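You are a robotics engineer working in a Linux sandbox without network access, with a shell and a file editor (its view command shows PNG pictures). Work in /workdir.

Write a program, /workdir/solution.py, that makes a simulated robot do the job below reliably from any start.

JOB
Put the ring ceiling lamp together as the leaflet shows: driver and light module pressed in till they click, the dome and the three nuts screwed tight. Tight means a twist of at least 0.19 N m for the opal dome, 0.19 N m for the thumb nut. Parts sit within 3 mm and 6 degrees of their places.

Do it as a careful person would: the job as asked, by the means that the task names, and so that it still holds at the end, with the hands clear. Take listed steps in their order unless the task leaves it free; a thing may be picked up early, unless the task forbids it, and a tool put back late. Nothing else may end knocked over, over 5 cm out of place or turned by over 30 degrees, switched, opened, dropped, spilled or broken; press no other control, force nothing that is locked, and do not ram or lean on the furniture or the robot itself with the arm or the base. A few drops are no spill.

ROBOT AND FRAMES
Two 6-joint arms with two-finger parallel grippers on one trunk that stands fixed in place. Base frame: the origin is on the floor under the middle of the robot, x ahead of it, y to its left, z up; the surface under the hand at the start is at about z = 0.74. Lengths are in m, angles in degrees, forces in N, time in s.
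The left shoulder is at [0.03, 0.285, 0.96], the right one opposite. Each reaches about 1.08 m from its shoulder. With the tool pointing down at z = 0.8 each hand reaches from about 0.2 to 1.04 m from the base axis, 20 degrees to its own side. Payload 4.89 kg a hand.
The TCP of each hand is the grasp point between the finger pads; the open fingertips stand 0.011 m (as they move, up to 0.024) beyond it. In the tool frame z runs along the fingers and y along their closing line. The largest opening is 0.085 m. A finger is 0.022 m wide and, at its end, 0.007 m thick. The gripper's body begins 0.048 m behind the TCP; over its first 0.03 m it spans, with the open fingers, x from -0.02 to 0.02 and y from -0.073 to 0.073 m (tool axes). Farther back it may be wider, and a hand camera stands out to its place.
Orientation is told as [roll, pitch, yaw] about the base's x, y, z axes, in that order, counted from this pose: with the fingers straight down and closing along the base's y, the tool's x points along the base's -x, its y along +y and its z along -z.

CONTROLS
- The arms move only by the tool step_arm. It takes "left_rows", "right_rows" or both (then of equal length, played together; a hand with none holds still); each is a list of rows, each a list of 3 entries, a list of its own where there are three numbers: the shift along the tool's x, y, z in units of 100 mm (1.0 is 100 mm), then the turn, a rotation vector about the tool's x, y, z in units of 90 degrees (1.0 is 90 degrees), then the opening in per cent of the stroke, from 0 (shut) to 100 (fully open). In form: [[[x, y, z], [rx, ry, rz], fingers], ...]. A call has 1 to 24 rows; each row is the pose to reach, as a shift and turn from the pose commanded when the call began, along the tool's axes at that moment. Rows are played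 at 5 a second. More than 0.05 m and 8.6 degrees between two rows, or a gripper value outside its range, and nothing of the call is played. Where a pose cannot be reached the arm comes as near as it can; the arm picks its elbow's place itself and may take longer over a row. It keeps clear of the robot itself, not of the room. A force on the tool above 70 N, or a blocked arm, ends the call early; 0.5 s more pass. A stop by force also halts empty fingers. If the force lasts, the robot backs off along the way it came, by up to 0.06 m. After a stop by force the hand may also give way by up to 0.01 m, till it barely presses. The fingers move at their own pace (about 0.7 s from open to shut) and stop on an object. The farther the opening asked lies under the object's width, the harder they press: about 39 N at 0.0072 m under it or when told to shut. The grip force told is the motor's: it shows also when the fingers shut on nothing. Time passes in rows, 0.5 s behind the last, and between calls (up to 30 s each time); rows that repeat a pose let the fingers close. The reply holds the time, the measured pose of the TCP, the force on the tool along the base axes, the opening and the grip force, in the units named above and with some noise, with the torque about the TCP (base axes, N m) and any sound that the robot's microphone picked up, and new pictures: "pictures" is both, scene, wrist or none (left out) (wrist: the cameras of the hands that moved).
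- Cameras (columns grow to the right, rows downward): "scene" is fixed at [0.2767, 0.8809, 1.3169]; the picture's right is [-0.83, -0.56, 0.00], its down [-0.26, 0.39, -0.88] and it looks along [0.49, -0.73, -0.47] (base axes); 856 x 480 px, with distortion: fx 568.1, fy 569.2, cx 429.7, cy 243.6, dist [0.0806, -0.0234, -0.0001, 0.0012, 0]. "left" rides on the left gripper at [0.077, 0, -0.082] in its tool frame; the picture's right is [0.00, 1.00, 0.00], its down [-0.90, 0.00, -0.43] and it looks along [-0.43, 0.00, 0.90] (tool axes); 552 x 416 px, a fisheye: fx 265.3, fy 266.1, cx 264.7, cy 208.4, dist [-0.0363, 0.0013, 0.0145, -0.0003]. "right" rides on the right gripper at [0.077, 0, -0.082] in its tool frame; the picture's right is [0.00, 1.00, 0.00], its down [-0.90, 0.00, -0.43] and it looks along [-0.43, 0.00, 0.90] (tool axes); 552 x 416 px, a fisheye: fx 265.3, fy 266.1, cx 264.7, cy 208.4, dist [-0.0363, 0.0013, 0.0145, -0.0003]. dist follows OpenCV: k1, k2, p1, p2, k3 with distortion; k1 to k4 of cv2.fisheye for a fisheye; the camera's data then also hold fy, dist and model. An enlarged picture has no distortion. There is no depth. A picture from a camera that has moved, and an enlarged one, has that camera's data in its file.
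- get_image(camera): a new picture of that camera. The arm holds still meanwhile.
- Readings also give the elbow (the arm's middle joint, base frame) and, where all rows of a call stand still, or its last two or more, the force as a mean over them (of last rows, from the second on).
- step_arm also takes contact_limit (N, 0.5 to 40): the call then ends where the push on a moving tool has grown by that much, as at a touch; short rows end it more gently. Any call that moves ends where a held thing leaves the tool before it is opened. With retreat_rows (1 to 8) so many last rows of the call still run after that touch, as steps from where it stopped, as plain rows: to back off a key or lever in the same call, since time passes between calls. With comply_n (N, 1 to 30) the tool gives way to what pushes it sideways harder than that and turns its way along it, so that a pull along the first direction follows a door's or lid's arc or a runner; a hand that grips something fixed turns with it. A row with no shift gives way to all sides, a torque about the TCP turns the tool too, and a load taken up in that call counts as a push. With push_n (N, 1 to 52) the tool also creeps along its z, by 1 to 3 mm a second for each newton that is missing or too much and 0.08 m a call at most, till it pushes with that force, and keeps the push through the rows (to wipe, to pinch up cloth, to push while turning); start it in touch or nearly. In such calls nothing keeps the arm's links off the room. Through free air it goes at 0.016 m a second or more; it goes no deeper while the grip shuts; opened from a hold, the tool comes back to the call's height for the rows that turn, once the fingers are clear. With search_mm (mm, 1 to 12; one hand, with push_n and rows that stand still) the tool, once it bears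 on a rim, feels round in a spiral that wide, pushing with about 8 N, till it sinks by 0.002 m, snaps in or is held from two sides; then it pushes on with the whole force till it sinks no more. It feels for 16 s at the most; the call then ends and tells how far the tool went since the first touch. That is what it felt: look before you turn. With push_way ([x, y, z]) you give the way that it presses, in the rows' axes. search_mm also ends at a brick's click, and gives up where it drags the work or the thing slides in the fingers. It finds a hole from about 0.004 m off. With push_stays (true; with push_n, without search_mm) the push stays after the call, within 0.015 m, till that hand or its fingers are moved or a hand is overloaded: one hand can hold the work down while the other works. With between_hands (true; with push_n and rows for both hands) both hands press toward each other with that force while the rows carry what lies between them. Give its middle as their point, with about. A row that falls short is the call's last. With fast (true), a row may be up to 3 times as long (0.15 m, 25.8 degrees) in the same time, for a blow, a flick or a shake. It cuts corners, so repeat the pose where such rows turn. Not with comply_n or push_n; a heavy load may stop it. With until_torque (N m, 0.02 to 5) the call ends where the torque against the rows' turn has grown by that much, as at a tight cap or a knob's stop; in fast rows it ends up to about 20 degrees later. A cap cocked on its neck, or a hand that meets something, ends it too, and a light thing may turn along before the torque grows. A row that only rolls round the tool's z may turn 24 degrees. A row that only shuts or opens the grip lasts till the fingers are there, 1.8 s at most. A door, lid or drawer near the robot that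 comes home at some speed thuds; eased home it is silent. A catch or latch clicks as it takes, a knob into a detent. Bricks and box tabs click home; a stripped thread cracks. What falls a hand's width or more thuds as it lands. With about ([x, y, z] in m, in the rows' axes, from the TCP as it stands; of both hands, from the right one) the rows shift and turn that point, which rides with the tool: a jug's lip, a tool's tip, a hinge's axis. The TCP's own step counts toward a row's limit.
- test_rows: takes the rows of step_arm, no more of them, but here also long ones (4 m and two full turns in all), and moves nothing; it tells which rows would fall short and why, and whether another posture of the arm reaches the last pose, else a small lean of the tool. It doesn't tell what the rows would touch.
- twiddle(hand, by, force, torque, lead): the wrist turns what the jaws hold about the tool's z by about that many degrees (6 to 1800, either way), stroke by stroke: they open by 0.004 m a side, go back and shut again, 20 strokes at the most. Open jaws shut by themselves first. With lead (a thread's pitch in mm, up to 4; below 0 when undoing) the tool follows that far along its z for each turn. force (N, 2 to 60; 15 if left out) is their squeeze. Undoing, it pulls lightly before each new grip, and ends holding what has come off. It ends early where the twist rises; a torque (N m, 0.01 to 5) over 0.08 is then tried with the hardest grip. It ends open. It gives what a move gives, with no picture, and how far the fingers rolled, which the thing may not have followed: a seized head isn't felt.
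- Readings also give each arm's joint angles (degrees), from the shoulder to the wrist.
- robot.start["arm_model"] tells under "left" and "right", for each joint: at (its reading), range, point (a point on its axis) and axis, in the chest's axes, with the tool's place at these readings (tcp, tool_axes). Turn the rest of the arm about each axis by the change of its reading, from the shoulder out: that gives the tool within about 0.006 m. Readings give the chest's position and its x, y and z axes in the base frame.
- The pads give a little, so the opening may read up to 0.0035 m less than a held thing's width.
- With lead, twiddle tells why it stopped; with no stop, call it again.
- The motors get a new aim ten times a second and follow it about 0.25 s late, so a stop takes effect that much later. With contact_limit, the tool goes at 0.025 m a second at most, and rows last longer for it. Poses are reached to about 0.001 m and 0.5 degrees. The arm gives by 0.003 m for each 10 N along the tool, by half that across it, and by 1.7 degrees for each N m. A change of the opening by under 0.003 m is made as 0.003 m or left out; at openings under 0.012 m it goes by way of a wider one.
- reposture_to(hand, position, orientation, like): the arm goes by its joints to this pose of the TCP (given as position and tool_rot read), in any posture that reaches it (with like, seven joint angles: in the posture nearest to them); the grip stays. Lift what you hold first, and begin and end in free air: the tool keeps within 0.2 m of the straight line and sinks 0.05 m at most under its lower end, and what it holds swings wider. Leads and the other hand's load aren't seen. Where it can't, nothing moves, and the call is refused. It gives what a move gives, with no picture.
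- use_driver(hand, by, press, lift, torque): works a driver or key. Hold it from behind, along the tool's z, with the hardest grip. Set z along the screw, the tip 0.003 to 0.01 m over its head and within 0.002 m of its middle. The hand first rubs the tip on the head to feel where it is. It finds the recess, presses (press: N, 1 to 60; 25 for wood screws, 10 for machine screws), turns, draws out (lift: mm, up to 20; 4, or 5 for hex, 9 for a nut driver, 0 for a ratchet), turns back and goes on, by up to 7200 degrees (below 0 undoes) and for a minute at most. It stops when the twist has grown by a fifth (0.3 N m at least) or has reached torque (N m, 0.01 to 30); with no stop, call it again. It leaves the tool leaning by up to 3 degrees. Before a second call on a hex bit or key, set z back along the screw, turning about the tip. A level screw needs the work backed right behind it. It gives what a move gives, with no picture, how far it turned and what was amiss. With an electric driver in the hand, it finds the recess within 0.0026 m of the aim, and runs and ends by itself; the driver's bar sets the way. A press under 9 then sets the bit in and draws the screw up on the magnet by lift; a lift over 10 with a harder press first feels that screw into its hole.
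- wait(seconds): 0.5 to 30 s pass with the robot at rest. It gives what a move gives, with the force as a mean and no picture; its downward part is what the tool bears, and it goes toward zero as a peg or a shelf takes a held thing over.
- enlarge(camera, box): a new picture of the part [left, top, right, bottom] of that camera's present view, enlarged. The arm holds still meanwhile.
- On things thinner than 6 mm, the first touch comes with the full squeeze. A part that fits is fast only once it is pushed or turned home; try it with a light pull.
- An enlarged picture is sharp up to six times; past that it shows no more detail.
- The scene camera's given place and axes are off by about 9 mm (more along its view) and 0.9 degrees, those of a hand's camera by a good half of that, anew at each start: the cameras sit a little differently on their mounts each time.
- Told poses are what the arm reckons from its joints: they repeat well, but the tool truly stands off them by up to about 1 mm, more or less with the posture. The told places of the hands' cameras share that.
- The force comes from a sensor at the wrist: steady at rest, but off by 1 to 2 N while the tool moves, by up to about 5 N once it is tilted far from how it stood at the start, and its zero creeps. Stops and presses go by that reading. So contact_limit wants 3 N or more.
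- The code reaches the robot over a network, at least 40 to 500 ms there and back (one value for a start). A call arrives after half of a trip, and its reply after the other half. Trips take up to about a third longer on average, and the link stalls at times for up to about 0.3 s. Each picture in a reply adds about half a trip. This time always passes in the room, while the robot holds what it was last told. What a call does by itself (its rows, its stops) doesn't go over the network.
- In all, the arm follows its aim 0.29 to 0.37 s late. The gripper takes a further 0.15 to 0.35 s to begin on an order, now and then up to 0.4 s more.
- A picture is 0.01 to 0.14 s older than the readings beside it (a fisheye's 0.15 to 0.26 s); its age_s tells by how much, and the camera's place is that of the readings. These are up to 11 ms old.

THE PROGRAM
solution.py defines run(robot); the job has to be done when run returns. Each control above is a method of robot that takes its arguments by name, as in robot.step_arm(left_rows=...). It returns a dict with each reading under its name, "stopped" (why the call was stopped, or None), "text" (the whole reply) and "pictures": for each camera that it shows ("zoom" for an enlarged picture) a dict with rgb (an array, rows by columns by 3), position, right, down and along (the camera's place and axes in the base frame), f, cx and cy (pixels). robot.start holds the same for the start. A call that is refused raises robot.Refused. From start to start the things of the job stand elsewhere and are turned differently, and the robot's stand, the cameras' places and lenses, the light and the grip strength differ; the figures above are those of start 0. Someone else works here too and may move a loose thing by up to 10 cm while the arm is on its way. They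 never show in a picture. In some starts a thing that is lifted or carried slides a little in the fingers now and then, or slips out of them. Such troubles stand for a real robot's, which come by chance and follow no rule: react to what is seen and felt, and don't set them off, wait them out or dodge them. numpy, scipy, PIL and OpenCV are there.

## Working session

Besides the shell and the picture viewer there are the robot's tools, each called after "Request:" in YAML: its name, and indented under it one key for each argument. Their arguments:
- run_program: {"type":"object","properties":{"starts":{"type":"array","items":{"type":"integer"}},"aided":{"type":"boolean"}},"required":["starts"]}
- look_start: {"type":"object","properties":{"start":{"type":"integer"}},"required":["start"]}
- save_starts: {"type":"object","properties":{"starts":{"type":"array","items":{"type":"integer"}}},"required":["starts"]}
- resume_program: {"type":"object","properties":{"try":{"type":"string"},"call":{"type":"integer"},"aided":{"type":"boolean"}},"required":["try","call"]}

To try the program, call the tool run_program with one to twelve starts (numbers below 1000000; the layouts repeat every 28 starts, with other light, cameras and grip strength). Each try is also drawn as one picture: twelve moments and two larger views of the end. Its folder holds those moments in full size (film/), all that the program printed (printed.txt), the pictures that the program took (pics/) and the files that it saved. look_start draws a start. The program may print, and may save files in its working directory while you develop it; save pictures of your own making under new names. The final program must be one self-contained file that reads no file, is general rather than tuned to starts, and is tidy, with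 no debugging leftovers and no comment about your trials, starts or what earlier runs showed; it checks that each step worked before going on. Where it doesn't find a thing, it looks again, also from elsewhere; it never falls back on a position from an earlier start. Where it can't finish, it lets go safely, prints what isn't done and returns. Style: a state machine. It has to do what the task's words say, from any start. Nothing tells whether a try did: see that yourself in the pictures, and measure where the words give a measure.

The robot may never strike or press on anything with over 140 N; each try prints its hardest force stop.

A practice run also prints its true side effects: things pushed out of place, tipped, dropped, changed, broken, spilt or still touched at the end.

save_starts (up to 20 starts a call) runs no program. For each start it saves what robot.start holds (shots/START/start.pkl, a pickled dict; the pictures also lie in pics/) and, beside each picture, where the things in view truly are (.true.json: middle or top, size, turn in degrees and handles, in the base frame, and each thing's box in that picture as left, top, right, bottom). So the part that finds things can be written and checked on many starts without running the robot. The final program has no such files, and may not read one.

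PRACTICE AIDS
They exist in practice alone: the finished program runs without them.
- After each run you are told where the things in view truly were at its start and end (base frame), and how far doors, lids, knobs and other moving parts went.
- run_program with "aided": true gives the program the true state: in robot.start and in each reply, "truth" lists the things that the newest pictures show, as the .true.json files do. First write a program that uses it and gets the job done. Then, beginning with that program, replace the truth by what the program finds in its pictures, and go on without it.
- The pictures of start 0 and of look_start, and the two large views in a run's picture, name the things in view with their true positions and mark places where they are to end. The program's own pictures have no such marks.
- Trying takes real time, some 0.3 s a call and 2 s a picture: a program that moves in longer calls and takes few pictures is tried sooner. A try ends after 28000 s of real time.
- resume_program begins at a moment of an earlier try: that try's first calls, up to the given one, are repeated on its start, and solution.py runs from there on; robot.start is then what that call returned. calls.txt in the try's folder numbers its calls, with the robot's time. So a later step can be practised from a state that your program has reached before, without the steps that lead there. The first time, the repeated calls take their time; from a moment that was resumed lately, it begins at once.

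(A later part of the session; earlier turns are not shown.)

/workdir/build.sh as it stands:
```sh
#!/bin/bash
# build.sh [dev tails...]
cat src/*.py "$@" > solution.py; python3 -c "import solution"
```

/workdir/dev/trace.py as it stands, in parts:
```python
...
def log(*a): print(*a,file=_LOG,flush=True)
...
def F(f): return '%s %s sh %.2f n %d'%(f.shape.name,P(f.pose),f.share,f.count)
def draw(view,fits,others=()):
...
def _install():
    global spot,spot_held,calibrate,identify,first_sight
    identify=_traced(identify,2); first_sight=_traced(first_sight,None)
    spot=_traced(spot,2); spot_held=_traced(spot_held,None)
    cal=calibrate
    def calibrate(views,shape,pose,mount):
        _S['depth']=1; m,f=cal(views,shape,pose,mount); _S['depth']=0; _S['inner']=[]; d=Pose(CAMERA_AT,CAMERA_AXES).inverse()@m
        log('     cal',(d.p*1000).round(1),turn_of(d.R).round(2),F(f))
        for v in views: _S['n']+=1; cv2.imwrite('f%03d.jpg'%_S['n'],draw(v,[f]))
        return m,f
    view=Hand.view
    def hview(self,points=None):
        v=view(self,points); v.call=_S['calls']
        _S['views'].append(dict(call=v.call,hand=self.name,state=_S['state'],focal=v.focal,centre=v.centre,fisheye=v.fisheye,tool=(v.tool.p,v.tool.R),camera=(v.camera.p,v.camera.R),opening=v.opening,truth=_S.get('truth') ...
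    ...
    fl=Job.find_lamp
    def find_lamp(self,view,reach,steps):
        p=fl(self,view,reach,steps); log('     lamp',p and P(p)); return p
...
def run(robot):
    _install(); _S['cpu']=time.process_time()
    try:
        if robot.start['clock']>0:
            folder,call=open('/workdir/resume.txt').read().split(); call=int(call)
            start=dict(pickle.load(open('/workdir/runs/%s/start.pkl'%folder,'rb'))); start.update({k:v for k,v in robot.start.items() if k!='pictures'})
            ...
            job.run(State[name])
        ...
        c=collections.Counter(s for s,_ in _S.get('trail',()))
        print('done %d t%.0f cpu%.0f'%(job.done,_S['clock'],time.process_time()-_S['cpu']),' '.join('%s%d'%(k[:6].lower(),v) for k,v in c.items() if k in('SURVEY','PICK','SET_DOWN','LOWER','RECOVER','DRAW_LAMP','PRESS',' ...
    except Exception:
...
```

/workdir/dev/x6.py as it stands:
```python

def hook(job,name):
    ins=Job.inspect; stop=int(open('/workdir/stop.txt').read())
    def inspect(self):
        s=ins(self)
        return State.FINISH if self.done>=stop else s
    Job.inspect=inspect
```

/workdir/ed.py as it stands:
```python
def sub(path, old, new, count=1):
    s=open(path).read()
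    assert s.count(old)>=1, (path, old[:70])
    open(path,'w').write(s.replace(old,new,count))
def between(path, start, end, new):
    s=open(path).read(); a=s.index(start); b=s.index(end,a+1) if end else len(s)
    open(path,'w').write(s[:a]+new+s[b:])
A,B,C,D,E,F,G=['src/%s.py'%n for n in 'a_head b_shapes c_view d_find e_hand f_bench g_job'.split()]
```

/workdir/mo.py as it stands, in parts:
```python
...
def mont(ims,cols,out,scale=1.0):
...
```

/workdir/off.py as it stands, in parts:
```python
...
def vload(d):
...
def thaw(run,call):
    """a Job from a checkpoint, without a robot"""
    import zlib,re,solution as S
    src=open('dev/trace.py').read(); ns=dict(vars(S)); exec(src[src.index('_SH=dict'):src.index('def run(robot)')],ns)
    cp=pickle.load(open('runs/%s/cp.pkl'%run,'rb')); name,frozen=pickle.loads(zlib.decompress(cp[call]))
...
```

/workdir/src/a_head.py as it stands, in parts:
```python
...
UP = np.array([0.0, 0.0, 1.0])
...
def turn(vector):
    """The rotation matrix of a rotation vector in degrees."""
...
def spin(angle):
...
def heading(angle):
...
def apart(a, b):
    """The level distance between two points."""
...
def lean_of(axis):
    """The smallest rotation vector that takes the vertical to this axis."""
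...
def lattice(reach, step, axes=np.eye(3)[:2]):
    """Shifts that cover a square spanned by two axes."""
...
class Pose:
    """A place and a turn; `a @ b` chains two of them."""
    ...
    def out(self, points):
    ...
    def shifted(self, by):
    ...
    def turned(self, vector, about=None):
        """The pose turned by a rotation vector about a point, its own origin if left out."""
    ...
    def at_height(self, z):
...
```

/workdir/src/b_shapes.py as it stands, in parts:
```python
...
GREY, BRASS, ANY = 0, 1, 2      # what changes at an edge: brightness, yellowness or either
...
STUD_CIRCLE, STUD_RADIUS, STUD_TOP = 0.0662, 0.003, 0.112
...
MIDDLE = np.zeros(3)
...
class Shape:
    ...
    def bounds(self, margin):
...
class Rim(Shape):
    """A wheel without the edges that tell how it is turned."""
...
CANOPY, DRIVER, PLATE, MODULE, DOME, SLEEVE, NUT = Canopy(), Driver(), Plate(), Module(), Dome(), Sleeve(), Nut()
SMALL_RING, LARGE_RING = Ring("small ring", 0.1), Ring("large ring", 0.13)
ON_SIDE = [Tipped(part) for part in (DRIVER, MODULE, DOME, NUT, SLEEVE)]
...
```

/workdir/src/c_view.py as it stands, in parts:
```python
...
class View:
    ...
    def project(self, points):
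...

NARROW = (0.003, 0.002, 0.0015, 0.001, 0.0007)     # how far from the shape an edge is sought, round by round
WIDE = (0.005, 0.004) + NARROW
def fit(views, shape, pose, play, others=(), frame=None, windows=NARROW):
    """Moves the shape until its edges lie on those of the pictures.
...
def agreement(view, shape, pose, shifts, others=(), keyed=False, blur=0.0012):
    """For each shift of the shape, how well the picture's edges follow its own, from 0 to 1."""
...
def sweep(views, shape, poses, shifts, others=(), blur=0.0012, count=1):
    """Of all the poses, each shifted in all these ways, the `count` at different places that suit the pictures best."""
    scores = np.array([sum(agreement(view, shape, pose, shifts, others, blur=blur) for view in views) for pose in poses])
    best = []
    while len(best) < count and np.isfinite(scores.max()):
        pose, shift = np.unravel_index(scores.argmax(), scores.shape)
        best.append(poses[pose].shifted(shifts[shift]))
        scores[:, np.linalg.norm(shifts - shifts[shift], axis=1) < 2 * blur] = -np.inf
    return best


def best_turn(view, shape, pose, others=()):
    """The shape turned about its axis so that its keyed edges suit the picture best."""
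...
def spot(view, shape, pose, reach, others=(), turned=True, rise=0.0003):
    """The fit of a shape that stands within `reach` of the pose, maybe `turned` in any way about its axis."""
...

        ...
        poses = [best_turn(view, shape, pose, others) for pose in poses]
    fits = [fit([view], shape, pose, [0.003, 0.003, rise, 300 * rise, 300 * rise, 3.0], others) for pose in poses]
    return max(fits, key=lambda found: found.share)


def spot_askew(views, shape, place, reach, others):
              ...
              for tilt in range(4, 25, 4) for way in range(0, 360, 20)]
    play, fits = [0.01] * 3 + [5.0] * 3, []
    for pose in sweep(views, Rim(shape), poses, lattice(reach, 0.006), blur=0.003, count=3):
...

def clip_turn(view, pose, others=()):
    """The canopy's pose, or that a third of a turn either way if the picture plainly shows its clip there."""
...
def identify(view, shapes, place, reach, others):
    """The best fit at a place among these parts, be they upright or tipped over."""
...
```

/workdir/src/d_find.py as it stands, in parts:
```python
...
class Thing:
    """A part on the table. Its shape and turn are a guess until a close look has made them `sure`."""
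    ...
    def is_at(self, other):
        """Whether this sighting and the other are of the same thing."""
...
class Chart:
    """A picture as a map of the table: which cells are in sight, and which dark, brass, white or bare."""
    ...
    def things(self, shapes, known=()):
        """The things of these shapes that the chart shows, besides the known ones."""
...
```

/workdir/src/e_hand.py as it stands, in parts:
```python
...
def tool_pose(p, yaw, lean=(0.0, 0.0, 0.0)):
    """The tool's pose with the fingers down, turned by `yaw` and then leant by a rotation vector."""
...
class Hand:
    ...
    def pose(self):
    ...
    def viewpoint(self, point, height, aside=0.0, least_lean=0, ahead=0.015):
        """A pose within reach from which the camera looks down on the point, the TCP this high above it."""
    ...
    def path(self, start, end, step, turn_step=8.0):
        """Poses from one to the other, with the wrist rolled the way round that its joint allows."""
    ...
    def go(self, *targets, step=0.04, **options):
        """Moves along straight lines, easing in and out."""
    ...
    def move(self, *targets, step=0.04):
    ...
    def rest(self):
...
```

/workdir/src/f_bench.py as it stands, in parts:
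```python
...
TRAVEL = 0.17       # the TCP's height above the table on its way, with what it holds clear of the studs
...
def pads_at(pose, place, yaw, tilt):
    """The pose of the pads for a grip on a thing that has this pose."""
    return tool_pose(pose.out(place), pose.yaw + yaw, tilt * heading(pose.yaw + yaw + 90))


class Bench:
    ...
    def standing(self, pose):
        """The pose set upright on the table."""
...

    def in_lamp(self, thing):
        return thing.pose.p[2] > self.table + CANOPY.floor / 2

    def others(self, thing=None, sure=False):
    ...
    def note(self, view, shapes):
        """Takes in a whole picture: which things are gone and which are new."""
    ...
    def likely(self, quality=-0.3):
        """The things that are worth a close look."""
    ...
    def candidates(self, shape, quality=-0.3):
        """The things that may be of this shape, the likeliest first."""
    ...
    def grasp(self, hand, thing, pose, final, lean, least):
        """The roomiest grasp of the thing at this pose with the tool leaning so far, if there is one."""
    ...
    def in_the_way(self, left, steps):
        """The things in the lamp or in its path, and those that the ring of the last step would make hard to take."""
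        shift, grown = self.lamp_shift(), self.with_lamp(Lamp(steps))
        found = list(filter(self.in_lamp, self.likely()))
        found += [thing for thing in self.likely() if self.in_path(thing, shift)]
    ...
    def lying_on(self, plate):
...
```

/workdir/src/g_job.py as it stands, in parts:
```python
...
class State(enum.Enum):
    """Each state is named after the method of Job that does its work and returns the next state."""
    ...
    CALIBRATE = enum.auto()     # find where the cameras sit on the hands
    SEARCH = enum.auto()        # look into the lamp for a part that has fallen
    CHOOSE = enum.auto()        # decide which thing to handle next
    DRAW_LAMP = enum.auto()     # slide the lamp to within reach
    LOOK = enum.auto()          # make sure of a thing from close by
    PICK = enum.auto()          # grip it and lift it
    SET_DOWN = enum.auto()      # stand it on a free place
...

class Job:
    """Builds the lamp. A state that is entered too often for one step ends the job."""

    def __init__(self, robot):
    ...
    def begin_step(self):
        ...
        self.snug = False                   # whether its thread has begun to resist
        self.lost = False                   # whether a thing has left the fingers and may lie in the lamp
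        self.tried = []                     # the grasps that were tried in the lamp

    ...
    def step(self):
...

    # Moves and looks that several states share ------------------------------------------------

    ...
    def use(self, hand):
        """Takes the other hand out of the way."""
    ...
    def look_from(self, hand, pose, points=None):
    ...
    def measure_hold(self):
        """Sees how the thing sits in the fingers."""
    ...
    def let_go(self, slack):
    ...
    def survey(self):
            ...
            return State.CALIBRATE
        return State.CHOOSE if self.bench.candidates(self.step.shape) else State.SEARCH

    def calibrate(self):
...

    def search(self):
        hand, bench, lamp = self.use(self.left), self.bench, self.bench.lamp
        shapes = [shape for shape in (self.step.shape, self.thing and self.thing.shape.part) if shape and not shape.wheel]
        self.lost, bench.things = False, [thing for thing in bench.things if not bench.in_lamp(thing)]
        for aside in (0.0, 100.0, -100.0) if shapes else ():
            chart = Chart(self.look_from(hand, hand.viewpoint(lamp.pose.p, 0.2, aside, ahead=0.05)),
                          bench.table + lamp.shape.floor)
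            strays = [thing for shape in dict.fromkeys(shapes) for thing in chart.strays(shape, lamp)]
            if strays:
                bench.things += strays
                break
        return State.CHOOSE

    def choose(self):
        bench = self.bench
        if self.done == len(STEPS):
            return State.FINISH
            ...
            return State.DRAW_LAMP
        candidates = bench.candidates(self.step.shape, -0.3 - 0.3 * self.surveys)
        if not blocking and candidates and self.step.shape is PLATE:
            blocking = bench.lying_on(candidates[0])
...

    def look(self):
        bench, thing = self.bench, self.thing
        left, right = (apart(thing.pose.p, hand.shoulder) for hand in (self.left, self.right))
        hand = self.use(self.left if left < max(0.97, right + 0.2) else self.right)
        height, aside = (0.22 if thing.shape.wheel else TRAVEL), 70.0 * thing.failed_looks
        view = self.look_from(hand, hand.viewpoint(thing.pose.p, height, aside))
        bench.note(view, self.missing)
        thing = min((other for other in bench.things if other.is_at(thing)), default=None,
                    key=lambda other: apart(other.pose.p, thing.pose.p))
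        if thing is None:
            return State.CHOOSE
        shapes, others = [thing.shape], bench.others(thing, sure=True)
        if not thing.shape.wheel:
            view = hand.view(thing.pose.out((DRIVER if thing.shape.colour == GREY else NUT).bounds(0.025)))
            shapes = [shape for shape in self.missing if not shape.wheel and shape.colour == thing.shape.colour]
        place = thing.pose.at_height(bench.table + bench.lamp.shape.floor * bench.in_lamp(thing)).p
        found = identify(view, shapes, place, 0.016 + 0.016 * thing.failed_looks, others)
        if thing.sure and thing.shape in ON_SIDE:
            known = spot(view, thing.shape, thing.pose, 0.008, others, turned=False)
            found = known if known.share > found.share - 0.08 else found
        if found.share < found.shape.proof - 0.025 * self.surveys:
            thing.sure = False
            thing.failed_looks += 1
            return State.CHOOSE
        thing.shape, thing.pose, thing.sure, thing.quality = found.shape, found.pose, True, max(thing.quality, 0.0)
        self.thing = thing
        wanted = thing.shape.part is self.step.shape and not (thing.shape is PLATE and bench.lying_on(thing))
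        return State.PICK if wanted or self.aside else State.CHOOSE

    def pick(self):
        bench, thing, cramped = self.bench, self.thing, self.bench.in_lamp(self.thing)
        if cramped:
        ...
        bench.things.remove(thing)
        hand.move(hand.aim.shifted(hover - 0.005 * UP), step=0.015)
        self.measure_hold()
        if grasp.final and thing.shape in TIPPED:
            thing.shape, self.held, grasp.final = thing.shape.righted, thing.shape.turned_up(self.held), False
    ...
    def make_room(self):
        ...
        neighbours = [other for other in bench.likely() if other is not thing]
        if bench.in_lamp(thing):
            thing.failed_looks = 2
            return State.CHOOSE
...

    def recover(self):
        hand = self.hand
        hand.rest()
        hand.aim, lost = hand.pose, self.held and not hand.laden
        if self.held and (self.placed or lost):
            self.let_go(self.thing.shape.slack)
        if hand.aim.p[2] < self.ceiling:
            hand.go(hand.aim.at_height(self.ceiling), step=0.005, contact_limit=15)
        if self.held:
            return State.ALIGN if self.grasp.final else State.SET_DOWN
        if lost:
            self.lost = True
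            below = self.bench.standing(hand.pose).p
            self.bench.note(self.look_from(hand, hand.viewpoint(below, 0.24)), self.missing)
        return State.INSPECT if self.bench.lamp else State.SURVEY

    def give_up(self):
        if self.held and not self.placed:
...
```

```bash
cd /workdir; cat > e1.py <<'E'
from ed import *
sub(F,'''    return tool_pose(pose.out(place), pose.yaw + yaw, tilt * heading(pose.yaw + yaw + 90))
''','''    return pose @ tool_pose(place, yaw, tilt * heading(yaw + 90))
''')
sub(F,'''    def in_lamp(self, thing):
        return thing.pose.p[2] > self.table + CANOPY.floor / 2
''','''    def perched(self, thing):
        """Whether the thing has fallen onto something, and doesn't stand on the table."""
        return thing.pose.p[2] > self.table + 0.004 or thing.pose.tilt > 1.5

    def in_lamp(self, thing):
        return self.perched(thing) and not thing.shape.wheel
''')
sub(F,'list(filter(self.in_lamp, self.likely()))','list(filter(self.perched, self.likely()))')
sub(F,'"""The things in the lamp or in its path, and those','"""The perched things, those in the lamp\'s path, and those')
sub(F,' that the ring of the last step would make hard to take.',' that the last step\'s ring would make hard to take.')
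sub(G,'''    SEARCH = enum.auto()        # look into the lamp for a part that has fallen
''','''    SEARCH = enum.auto()        # look in and around the lamp for a part that has fallen
''')
sub(G,'''    PICK = enum''','''    CIRCLE = enum.auto()        # see from three sides how a wheel lies that isn't flat on the table
    PICK = enum''')
sub(G,'''        self.lost = False                   # whether a thing has left the fingers and may lie in the lamp
''','''        self.lost = None                    # a thing that has left the fingers, and where it did so
''')
sub(G,'''        return State.CHOOSE if self.bench.candidates(self.step.shape) else State.SEARCH
''','''        return State.CHOOSE if self.candidates(self.step.shape) else State.SEARCH
''')
sub(G,'''        candidates = bench.candidates(self.step.shape, -0.3 - 0.3 * self.surveys)
''','''        candidates = self.candidates(self.step.shape)
''')
sub(G,'''    # Moves and looks that''','''    def candidates(self, shape):
        """The things that may be of this shape; each survey in vain lets less likely ones in."""
        return self.bench.candidates(shape, -0.3 - 0.3 * self.surveys)

    # Moves and looks that''')
between(G,'    def search(self):','    def choose(self):','''    def search(self):
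        bench, lamp = self.bench, self.bench.lamp
        self.thing, self.lost = self.lost or Thing(self.step.shape, lamp.pose, 0.0), None
        if self.thing.shape.wheel:
            return State.CHOOSE if self.candidates(self.thing.shape) else State.CIRCLE
        hand = self.use(self.left)
        bench.things = [thing for thing in bench.things if not bench.in_lamp(thing)]
        for aside in AROUND:
            view = self.look_from(hand, hand.viewpoint(lamp.pose.p, 0.2, aside, ahead=0.05))
            strays = Chart(view, bench.table + lamp.shape.floor).strays(self.thing.shape.part, lamp)
            if strays:
                bench.things += strays
                break
        return State.CHOOSE

''')
sub(G,'''

class Job:''','''AROUND = (0.0, 100.0, -100.0)       # how far the hand is turned aside to see a thing from three sides


class Job:''')
between(G,'    def look(self):','    def pick(self):','''    def look(self):
        bench, thing = self.bench, self.thing
        hand = self.use(self.nearer(thing))
        height, aside = (0.22 if thing.shape.wheel else TRAVEL), 70.0 * thing.failed_looks
        view = self.look_from(hand, hand.viewpoint(thing.pose.p, height, aside))
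        bench.note(view, self.missing)
        thing = self.thing = min((other for other in bench.things if other.is_at(thing)), default=None,
                                 key=lambda other: apart(other.pose.p, thing.pose.p) - (other is thing))
        if thing is None:
            return State.CHOOSE
        shapes, others = [thing.shape], bench.others(thing, sure=True)
        if not thing.shape.wheel:
            view = hand.view(thing.pose.out((DRIVER if thing.shape.colour == GREY else NUT).bounds(0.025)))
            shapes = [shape for shape in self.missing if not shape.wheel and shape.colour == thing.shape.colour]
        place = thing.pose.at_height(bench.table + bench.lamp.shape.floor * bench.in_lamp(thing)).p
        found = identify(view, shapes, place, 0.032 if thing.failed_looks else 0.016, others)
        if thing.sure and thing.shape in ON_SIDE:
            known = spot(view, thing.shape, thing.pose, 0.008, others, turned=False)
            found = known if known.share > found.share - 0.08 else found
        return State.CIRCLE if thing.shape.wheel and found.share < 0.7 else self.accept(found)

    def circle(self):
        bench, thing = self.bench, self.thing
        hand, place = self.use(self.nearer(thing)), bench.standing(thing.pose).p
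        views = [self.look_from(hand, hand.viewpoint(place, 0.24, aside, ahead=0.0)) for aside in AROUND]
        found = spot_askew(views, thing.shape, place, 0.09, bench.others(thing, sure=True))
        if not bench.perched(found):
            found.pose = bench.standing(found.pose)
        return self.accept(found)

''')
sub(G,'''    def find_lamp(self''','''    def nearer(self, thing):
        """The hand that is to look at the thing."""
        left, right = (apart(thing.pose.p, hand.shoulder) for hand in (self.left, self.right))
        return self.left if left < max(0.97, right + 0.2) else self.right

    def accept(self, found):
        """Takes the fit for the thing if it is good enough; gives the state that follows."""
        bench, thing = self.bench, self.thing
        thing.sure = found.share > found.shape.proof - 0.025 * self.surveys
        if not thing.sure:
            thing.failed_looks += 1
            return State.CHOOSE
        thing.shape, thing.pose, thing.quality = found.shape, found.pose, max(thing.quality, 0.0)
        bench.things = [other for other in bench.things if not (other is thing or thing.shape.wheel and other.is_at(thing))]
        bench.things.append(thing)
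        self.aside |= bench.perched(thing)
        wanted = thing.shape.part is self.step.shape and not (thing.shape is PLATE and bench.lying_on(thing))
        return State.PICK if wanted or self.aside else State.CHOOSE

    def find_lamp(self''')
sub(G,'''        hand.move(hand.aim.shifted(hover - 0.005 * UP), step=0.015)
        self.measure_hold()
''','''        if not bench.perched(thing):
            hand.move(hand.aim.shifted(0.045 * UP), step=0.015)
        elif hand.go(hand.aim.shifted((bench.table + 0.15 - thing.pose.p[2]) * UP), step=0.005, contact_limit=15):
            hand.move(hand.aim.turned(-lean_of(thing.pose.R[:, 2])))
        self.measure_hold()
''')
sub(G,'''        if bench.in_lamp(thing):
            thing.failed_looks = 2''','''        if bench.perched(thing):
            thing.failed_looks = 2''')
between(G,'    def recover(self):','    def give_up','''    def recover(self):
        hand, bench = self.hand, self.bench
        hand.rest()
        hand.aim, lost = hand.pose, self.held and not hand.laden
        if lost:
            self.lost = Thing(self.thing.shape, bench.standing(hand.pose @ self.held), 0.0)
        if self.held and (self.placed or lost):
            self.let_go(self.thing.shape.slack)
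        if hand.aim.p[2] < self.ceiling:
            hand.go(hand.aim.at_height(self.ceiling), step=0.005, contact_limit=15)
        if self.held:
            return State.ALIGN if self.grasp.final else State.SET_DOWN
        if lost:
            bench.note(self.look_from(hand, hand.viewpoint(self.lost.pose.p, 0.24)), self.missing)
        return State.INSPECT if bench.lamp else State.SURVEY

''')
sub('dev/trace.py','''    cal=calibrate
''','''    global spot_askew
    sa=spot_askew
    def spot_askew(views,*a):
        f=sa(views,*a); log('     askew',F(f))
        for v in views[:1]: _S['n']+=1; cv2.imwrite('f%03d.jpg'%_S['n'],draw(v,[f]))
        return f
    cal=calibrate
''')
sub('dev/trace.py',"'PRESS','LOOK')","'PRESS','LOOK','CIRCLE')")
E
python3 e1.py; ./build.sh dev/trace.py dev/x6.py; rm -f log.txt; grep -h "identify \(cover\|small\|large\)" runs/03[02]_*/log.txt | sed 's/.* sh //' | cut -c1-4 | sort | uniq -c | head -12 | tr '\n' ' '; for r in 114 116 118 119 120; do grep -A1 "X dropped" runs/033_start$r/log.txt | tail -1; done; echo 5 > stop.txt
```

```text
      1 0.63       1 0.65       1 0.69       1 0.76       1 0.79       1 0.80       2 0.82       1 0.84       1 0.85       1 0.86       1 0.87       2 0.88 c556 t933 cpu78 RECOVER large ring w0.0
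c550 t882 cpu80 RECOVER large ring w0.0
c236 t399 cpu41 RECOVER small ring w0.0
c369 t786 cpu59 RECOVER small ring w0.0
c469 t893 cpu75 RECOVER large ring w0.0
```

```bash
cd /workdir; python3 - <<'E'
from ed import *
sub('dev/trace.py',"folder,call=open('/workdir/resume.txt').read().split(); call=int(call)","folder,call=min((l.split() for l in open('/workdir/resume.txt')),key=lambda l:abs(float(l[2])-robot.start['clock']) if len(l)>2 else 0)[:2]; call=int(call)")
sub('dev/x6.py',"stop=int(open('/workdir/stop.txt').read())","stop=int(open('/workdir/stop.txt').read()) or job.done+1")
E
echo 0 > stop.txt; printf "033_start114 550 882\n033_start116 640 0\n033_start118 236 399\n033_start119 369 786\n" > resume.txt; for r in 113 114 116 118 119 120; do echo -n "033_start$r "; grep -A1 "X dropped" runs/033_start$r/log.txt | tail -1 | awk '{print substr($1,2), substr($2,2)}'; done > resume.txt; cat resume.txt; ./build.sh dev/trace.py dev/x6.py; rm -f log.txt
```

```text
033_start113 486 882
033_start114 556 933
033_start116 550 882
033_start118 236 399
033_start119 369 786
033_start120 469 893
```

```bash
cd /workdir; sed -i 1d resume.txt
```

```text
(no output)
```

Request:
resume_program:
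  try: "033_start118"
  call: 236
  aided: true

```text
start 118: the program ran to its end; ended at 653 s after 124 calls; force stops 0; side effects: none; picture: runs/034_start118/film.png
truly, at the start (base frame, m): lamp canopy middle [0.747, 0.167, 0.796], turned 3.0 degrees; cover plate middle [0.847, 0.373, 0.748], turned -90.0 degrees; small light ring middle [0.715, 0.621, 0.754], turned -1.0 degrees; large light ring middle [0.683, -0.194, 0.754], turned 174.0 degrees; spacer sleeve middle [0.574, 0.345, 0.753], turned -125.0 degrees; spacer sleeve middle [0.615, 0.405, 0.753], turned 23.0 degrees; spacer sleeve middle [0.874, 0.228, 0.753], turned 89.0 degrees; lamp driver middle [0.594, 0.104, 0.75], turned -159.0 degrees; light module middle [0.616, 0.184, 0.752], turned -77.0 degrees; opal dome middle [0.893, 0.119, 0.76], turned -28.0 degrees; thumb nut middle [0.531, 0.283, 0.749], turned -78.0 degrees; thumb nut middle [0.701, -0.011, 0.749], turned -95.0 degrees; thumb nut middle [0.654, 0.013, 0.749], turned -58.0 degrees
truly, at the end (base frame, m): lamp canopy middle [0.747, 0.167, 0.796], turned 3.0 degrees; cover plate middle [0.747, 0.166, 0.776], turned -118.0 degrees; small light ring middle [0.745, 0.195, 0.781], turned 1.0 degrees; large light ring middle [0.683, -0.194, 0.754], turned 174.0 degrees; spacer sleeve middle [0.574, 0.345, 0.753], turned -125.0 degrees; spacer sleeve middle [0.615, 0.405, 0.753], turned 23.0 degrees; spacer sleeve middle [0.874, 0.228, 0.753], turned 89.0 degrees; opal dome middle [0.747, 0.167, 0.793], turned -127.0 degrees; thumb nut middle [0.531, 0.283, 0.749], turned -78.0 degrees; thumb nut middle [0.701, -0.011, 0.749], turned -95.0 degrees; thumb nut middle [0.654, 0.013, 0.749], turned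 -58.0 degrees; leaflet middle [1.044, 0.15, 0.873], turned -90.0 degrees
ne].shape.name if self.done<len(STEPS) else '',' turned %.0f'%self.turned if self.turned else '',h.opening*1000)+(' [%s %s%s]'%(self.thing.shape.name,P(self.thing.pose),' aside'*self.aside) if state is State.LOOK else ''))
                                                                                                                                                                                                                                                                                                  ~~~~~~~~^~~~~~~~~~~
TypeError: can't multiply sequence by non-int of type 'numpy.bool'
```

Request:
resume_program:
  try: "033_start114"
  call: 556
  aided: true

```text
start 114: the program ran to its end; ended at 1072 s after 82 calls; force stops 0; side effects: none; picture: runs/035_start114/film.png
truly, at the start (base frame, m): lamp canopy middle [0.87, 0.104, 0.796], turned -89.0 degrees; cover plate middle [0.878, 0.306, 0.748], turned -94.0 degrees; small light ring middle [0.738, 0.551, 0.754], turned -17.0 degrees; large light ring middle [0.911, -0.251, 0.754], turned -94.0 degrees; spacer sleeve middle [0.751, 0.194, 0.753], turned 173.0 degrees; spacer sleeve middle [0.706, 0.312, 0.753], turned 22.0 degrees; spacer sleeve middle [0.645, 0.099, 0.753], turned 19.0 degrees; lamp driver middle [0.726, -0.071, 0.75], turned -172.0 degrees; light module middle [0.716, 0.032, 0.752], turned -158.0 degrees; opal dome middle [0.997, -0.038, 0.76], turned -156.0 degrees; thumb nut middle [0.826, -0.019, 0.749], turned -113.0 degrees; thumb nut middle [0.652, -0.121, 0.749], turned 24.0 degrees; thumb nut middle [0.743, 0.108, 0.749], turned 138.0 degrees
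truly, at the end (base frame, m): lamp canopy middle [0.842, 0.136, 0.796], turned -68.0 degrees; cover plate middle [0.842, 0.134, 0.776], turned -68.0 degrees; small light ring middle [0.842, 0.136, 0.786], turned -68.0 degrees; large light ring middle [0.841, 0.136, 0.834], turned 172.0 degrees; spacer sleeve middle [0.902, 0.16, 0.807], turned -165.0 degrees; spacer sleeve middle [0.832, 0.07, 0.807], turned -76.0 degrees; spacer sleeve middle [0.79, 0.176, 0.807], turned -11.0 degrees; opal dome middle [0.841, 0.135, 0.793], turned -164.0 degrees; thumb nut middle [0.76, -0.06, 0.749], turned -113.0 degrees; thumb nut middle [0.652, -0.121, 0.749], turned 24.0 degrees; thumb nut middle [0.62, 0.021, 0.749], turned 139.0 degrees
Not done: nut, nut, nut
done 9 t1072 cpu19 recove1 circle1 pick2 set_do1 look1 lower1
```

```bash
cd /workdir; grep -v "lamp (\|CHOOSE" runs/034_start118/log.txt | cut -c1-150 | head -24;  grep -v "lamp (\|CHOOSE" runs/035_start114/log.txt | cut -c1-150 | sed -n 5,16p; cd runs/034_start118; python3 -c "
import sys; sys.path.insert(0,'/workdir')
from mo import mont
import cv2,glob
fs=sorted(glob.glob('f*.jpg')); print(len(fs)); mont([cv2.imread(f) for f in fs[2:5]],3,'/workdir/v/m.png')"
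```

```text
c236 t0 cpu0 RECOVER small ring w0.0
c241 t406 cpu1 INSPECT small ring w85.3
c244 t409 cpu1 SEARCH small ring w85.3
c244 t409 cpu1 CIRCLE small ring w85.3
     askew small ring (742.5 194.6 753.4 l-3.6,2.4 y-1.9) sh 0.48 n 519
c254 t424 cpu13 SURVEY small ring w85.3
     things large ring(683,-194 q1.5) nut(653,13 q0.6) nut(699,-10 q0.5) nut(530,283 q0.5) sleeve(574,346 q0.4) sleeve(615,406 q0.4) sleeve(874,229 q0
c266 t454 cpu15 SEARCH small ring w85.3
c266 t454 cpu15 CIRCLE small ring w85.3
     askew small ring (747.6 191.1 760.1 l-10.5,-5.6 y1.4) sh 0.44 n 577
c276 t471 cpu25 SURVEY small ring w85.3
     things large ring(683,-194 q1.5) nut(653,13 q0.6) nut(530,283 q0.5) sleeve(574,346 q0.4) sleeve(615,406 q0.4) sleeve(874,229 q0.5) nut(1061,313 q
c305 t534 cpu29 SEARCH small ring w85.3
c305 t534 cpu29 CIRCLE small ring w85.3
     askew small ring (747.1 191.1 760.5 l-11.0,-5.2 y1.4) sh 0.43 n 580
c317 t556 cpu41 SURVEY small ring w85.3
     things nut(653,13 q0.6) nut(530,283 q0.5) sleeve(574,346 q0.4) sleeve(615,406 q0.4) sleeve(874,229 q0.5) nut(1061,313 q-0.5) nut(700,-11 q0.5) la
c345 t616 cpu45 SEARCH small ring w85.3
c345 t616 cpu45 CIRCLE small ring w85.3
     askew small ring (744.0 196.9 753.9 l-10.3,-9.8 y115.7) sh 0.48 n 492
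c357 t638 cpu57 PICK small ring w85.3
     grasp ('left', '(831.6 203.6 802.8 l-0.3,-9.5 y-87.5)', 0.011, False, 'roll -81 stretch 0.657')
     f006 pic360 spot small ring (739.1 194.6 753.9 l-10.1,-10.0 y116.7) sh 0.22 n 167
Traceback (most recent call last):
c575 t960 cpu13 PICK large ring w85.2
     grasp ('left', '(699.6 165.6 812.7 l-14.1,-7.0 y-37.4)', 0.011, False, 'roll -30 stretch 0.534')
     f003 pic578 spot large ring (781.1 255.1 767.0 l-14.1,-7.0 y82.4) sh 0.69 n 203
     f004 pic589 spot_held large ring (777.1 263.8 903.4 l-0.7,-0.0 y81.8) sh 0.95 n 102 held (-1.0 124.7 32.5 l0.7,-0.4 y-119.3)
c589 t995 cpu14 SET_DOWN large ring w11.6
     f005 pic592 spot_held large ring (699.2 439.9 760.1 l0.1,-0.2 y82.1) sh 0.94 n 103 held (-0.9 124.7 32.7 l0.8,-0.4 y-119.4)
     c595 l con4 p[622.4, 340.6, 769.4] F[-0.3, 0.7, -1.1] T[-0.26, 0.07, 0.03] w11.2 g30 row 9: CONTACT 
c597 t1009 cpu15 LOOK large ring w26.8 [large ring (700.0 440.0 740.0 l0.0,0.0 y81.7)]
     f006 pic602 identify large ring (697.7 439.8 739.4 l-0.0,0.0 y82.1) sh 0.92 n 209 next 
c602 t1016 cpu16 PICK large ring w85.2
     grasp ('left', '(621.1 341.6 771.8 l-0.0,0.0 y-37.9)', 0.011, True, 'roll -43 stretch 0.456')
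6
```

View /workdir/v/m.png

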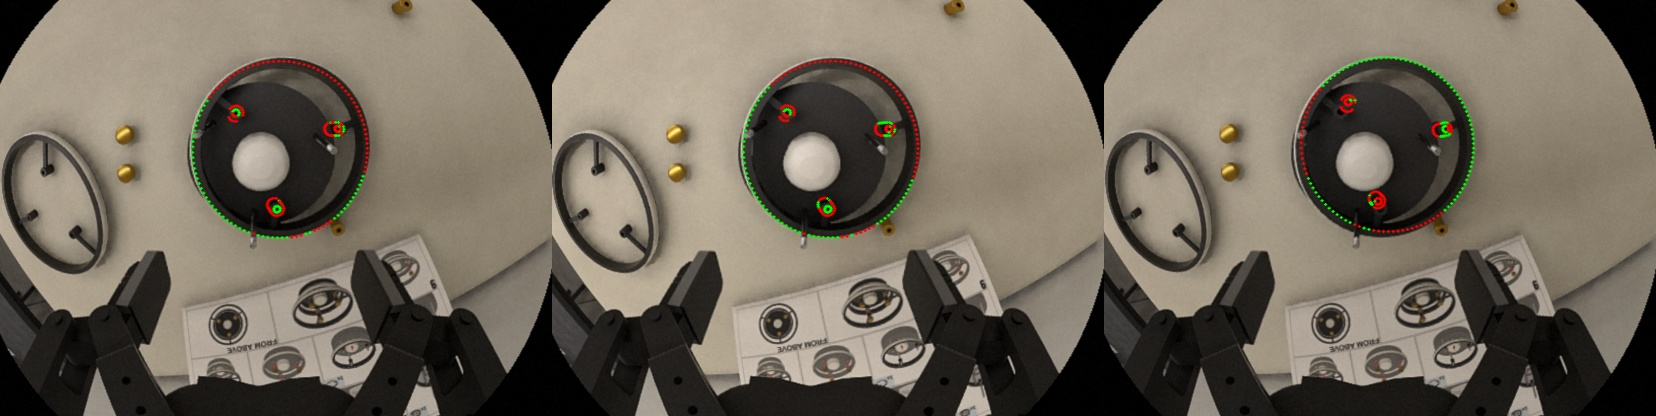

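```bash
cd /workdir; python3 - <<'E'
from ed import *
sub(F,'return thing.pose.p[2] > self.table + 0.004 or thing.pose.tilt > 1.5','return bool(thing.pose.p[2] > self.table + 0.004 or thing.pose.tilt > 1.5)')
E
./build.sh dev/common.py; cat > t.py <<'E'
from off import *
run='034_start118'; V=views(run); cs=[c for c in V if V[c]['state']=='CIRCLE']; vs=[vload(V[c]) for c in cs[:3]]
job=thaw(run,254); lamp=job.bench.lamp; R=SMALL_RING
best=[]
for t in (8,12,16,20):
  for w in (150,180,210):
    p=Pose([.745,.195,.7805],turn(t*heading(w))@spin(1))@Pose(-.0137*UP)
    f=fit(vs,R,p,[.002]*3+[3]*3,[lamp],windows=WIDE); best.append(f)
f=max(best,key=lambda f:f.share); print(F(f))
print([round(float(agreement(v,Rim(R),f.pose,MIDDLE[None],blur=.003)[0]),2) for v in vs])
g=spot_askew(vs,R,np.array([.745,.19,.74]),.09,[lamp]); print(F(g)); print([round(float(agreement(v,Rim(R),g.pose,MIDDLE[None],blur=.003)[0]),2) for v in vs])
ims=[]
for v in vs:
    u=v.project(f.pose.p[None])[0].astype(int); ims.append(cv2.resize(draw(v,[f],[lamp])[max(u[1]-115,0):u[1]+115,u[0]-115:u[0]+115],(460,460)))
mont(ims,3,'v/m.png')
E
python3 t.py
```

```text
small ring ([745.11, 192.71, 765.72] | lean [-10.11, -0.39] yaw 0.68) share 0.74 n 603 sd [0.1, 0.1, 0.21, 0.24, 0.3, 0.14]
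[1.0, 0.76, 1.0]
small ring ([745.11, 192.7, 765.66] | lean [-9.94, -0.33] yaw 0.73) share 0.74 n 599 sd [0.1, 0.1, 0.21, 0.24, 0.3, 0.14]
[1.0, 0.76, 1.0]
```

View /workdir/v/m.png

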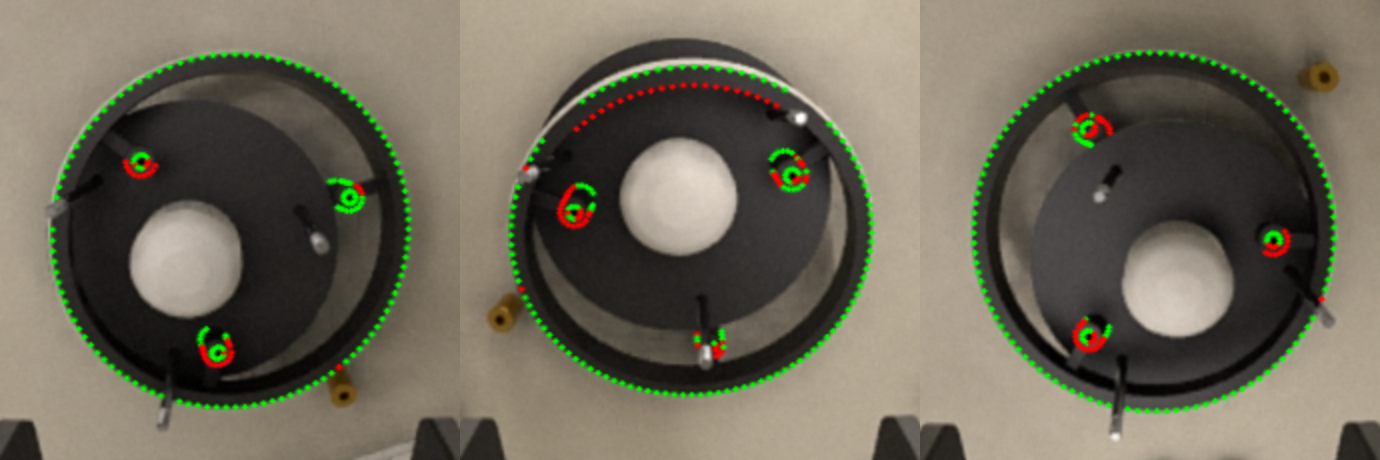

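```bash
cd /workdir; cat > t.py <<'E'
from off import *
run='034_start118'; V=views(run); cs=[c for c in V if V[c]['state']=='CIRCLE']; vs=[vload(V[c]) for c in cs[3:6]]
job=thaw(run,254); lamp=job.bench.lamp; shape=SMALL_RING; place=lamp.pose.p
poses = [Pose(place + rise * UP) for rise in (0.0, 0.015, 0.03, STUD_TOP)]
poses += [Pose(place + shape.radius * np.sin(np.radians(tilt)) * UP, turn(tilt * heading(way))) for tilt in range(4, 25, 4) for way in range(0, 360, 20)]
S=lambda p:'%s %s'%((p.p*1000).round(),lean_of(p.R[:,2])[:2].round())
for p in sweep(vs,Rim(shape),poses,lattice(.09,.006),blur=.003,count=5):
    o=S(p)
    for w in ((.007,.005)+WIDE,(.01,)*3+(.007,)*2+WIDE):
        f=fit(vs,Rim(shape),p,[.01]*3+[5]*3,[lamp],windows=w); o+=' -> %s %.2f'%(S(f.pose),f.share)
    print(o)
E
python3 t.py
```

```text
[747. 197. 755.] [0. 0.] -> [745. 196. 753.] [-5. -3.] 0.47 -> [745. 193. 766.] [-10.  -0.] 0.91
[747. 191. 754.] [-4. -7.] -> [748. 191. 759.] [-9. -6.] 0.50 -> [745. 193. 766.] [-10.  -0.] 0.91
[741. 197. 761.] [-11.   4.] -> [742. 197. 752.] [-6.  1.] 0.48 -> [745. 196. 753.] [-5. -3.] 0.47
[741. 191. 768.] [-16.   0.] -> [745. 193. 766.] [-10.  -0.] 0.91 -> [745. 193. 766.] [-10.  -0.] 0.91
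[747. 185. 754.] [8. 3.] -> [748. 190. 752.] [6. 4.] 0.47 -> [745. 193. 766.] [-10.  -0.] 0.91
```

```bash
cd /workdir; cat > e1.py <<'E'
from ed import *
between(C,'    play, fits = [0.01] * 3','def clip_turn(','''    play, rim = [0.01] * 3 + [5.0] * 3, Rim(shape)
    pose = best(fit(views, rim, pose, play, others, windows=(0.01, 0.01, 0.01, 0.007, 0.007) + WIDE)
                for pose in sweep(views, rim, poses, lattice(reach, 0.006), blur=0.003, count=8)).pose
    return best(fit(views, shape, best_turn(view, shape, pose, others), play, others) for view in views)


''')
sub(C,'''    fits = [fit([view], shape, pose, [0.003, 0.003, rise, 300 * rise, 300 * rise, 3.0], others) for pose in poses]
    return max(fits, key=lambda found: found.share)
''','''    return best(fit([view], shape, pose, [0.003, 0.003, rise, 300 * rise, 300 * rise, 3.0], others) for pose in poses)
''')
sub(C,'''NARROW = (''','''def best(fits):
    return max(fits, key=lambda found: found.share)


NARROW = (''')
s=open(C).read()
s=s.replace('''    best = []
    while len(best) < count''','''    chosen = []
    while len(chosen) < count''').replace("        best.append(poses","        chosen.append(poses").replace("-np.inf\n    return best\n","-np.inf\n    return chosen\n")
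s=s.replace('def best(fits)','def best_fit(fits)').replace('= best(fit','= best_fit(fit').replace('return best(fit','return best_fit(fit').replace('''
                for pose in sweep(views, rim''','''
                    for pose in sweep(views, rim''')
open(C,'w').write(s)
E
python3 e1.py; ./build.sh dev/common.py; python3 t8.py | cut -c1-60; cat > t.py <<'E'
from off import *
run='034_start118'; V=views(run); cs=[c for c in V if V[c]['state']=='CIRCLE']; job=thaw(run,254); lamp=job.bench.lamp
for k in (0,3,6,9): print(F(spot_askew([vload(V[c]) for c in cs[k:k+3]],SMALL_RING,lamp.pose.p+[.001*k,0,0],.09,[lamp]))[:100])
E
python3 t.py; ./build.sh dev/trace.py dev/x8.py; rm -f log.txt
```

```text
113 3 12s share 0.80 tilt 14.4 [-0.4 -2.3 -1.7] 1 [np.float6
115 3 12s share 0.92 tilt 5.0 [-0.4 -0.2 -1.8] 1 [np.float64
116 3 12s share 0.83 tilt 18.5 [-0.2 -0.4 -1. ] 1 [np.float6
114 3 12s share 0.78 tilt 16.1 [ 0.1  0.  -1.6] -1 [np.float
117 3 11s share 0.83 tilt 15.6 [-0.8 -0.7 -1.7] 1 [np.float6
119 3 12s share 0.69 tilt 17.8 [-0.3 -0.3 -1.8] 2 [np.float6
118 1 3s share 0.74 tilt 10.2 [ 0.2 -1.  -2.2] 0 [np.float64
120 3 11s share 0.88 tilt 4.9 [-0.3 -0.6 -1.3] 0 [np.float64
121 3 12s share 0.87 tilt 16.9 [-0.7  0.  -0.6] 2 [np.float6
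small ring ([745.11, 192.7, 765.66] | lean [-9.95, -0.33] yaw 0.73) share 0.74 n 599 sd [0.1, 0.1, 0
small ring ([745.29, 192.95, 765.69] | lean [-9.84, -0.06] yaw 0.86) share 0.75 n 610 sd [0.1, 0.1, 
small ring ([745.08, 192.84, 765.63] | lean [-9.88, -0.03] yaw 0.82) share 0.77 n 608 sd [0.09, 0.09
small ring ([745.07, 192.92, 765.57] | lean [-9.92, -0.09] yaw 0.71) share 0.77 n 610 sd [0.09, 0.09
```

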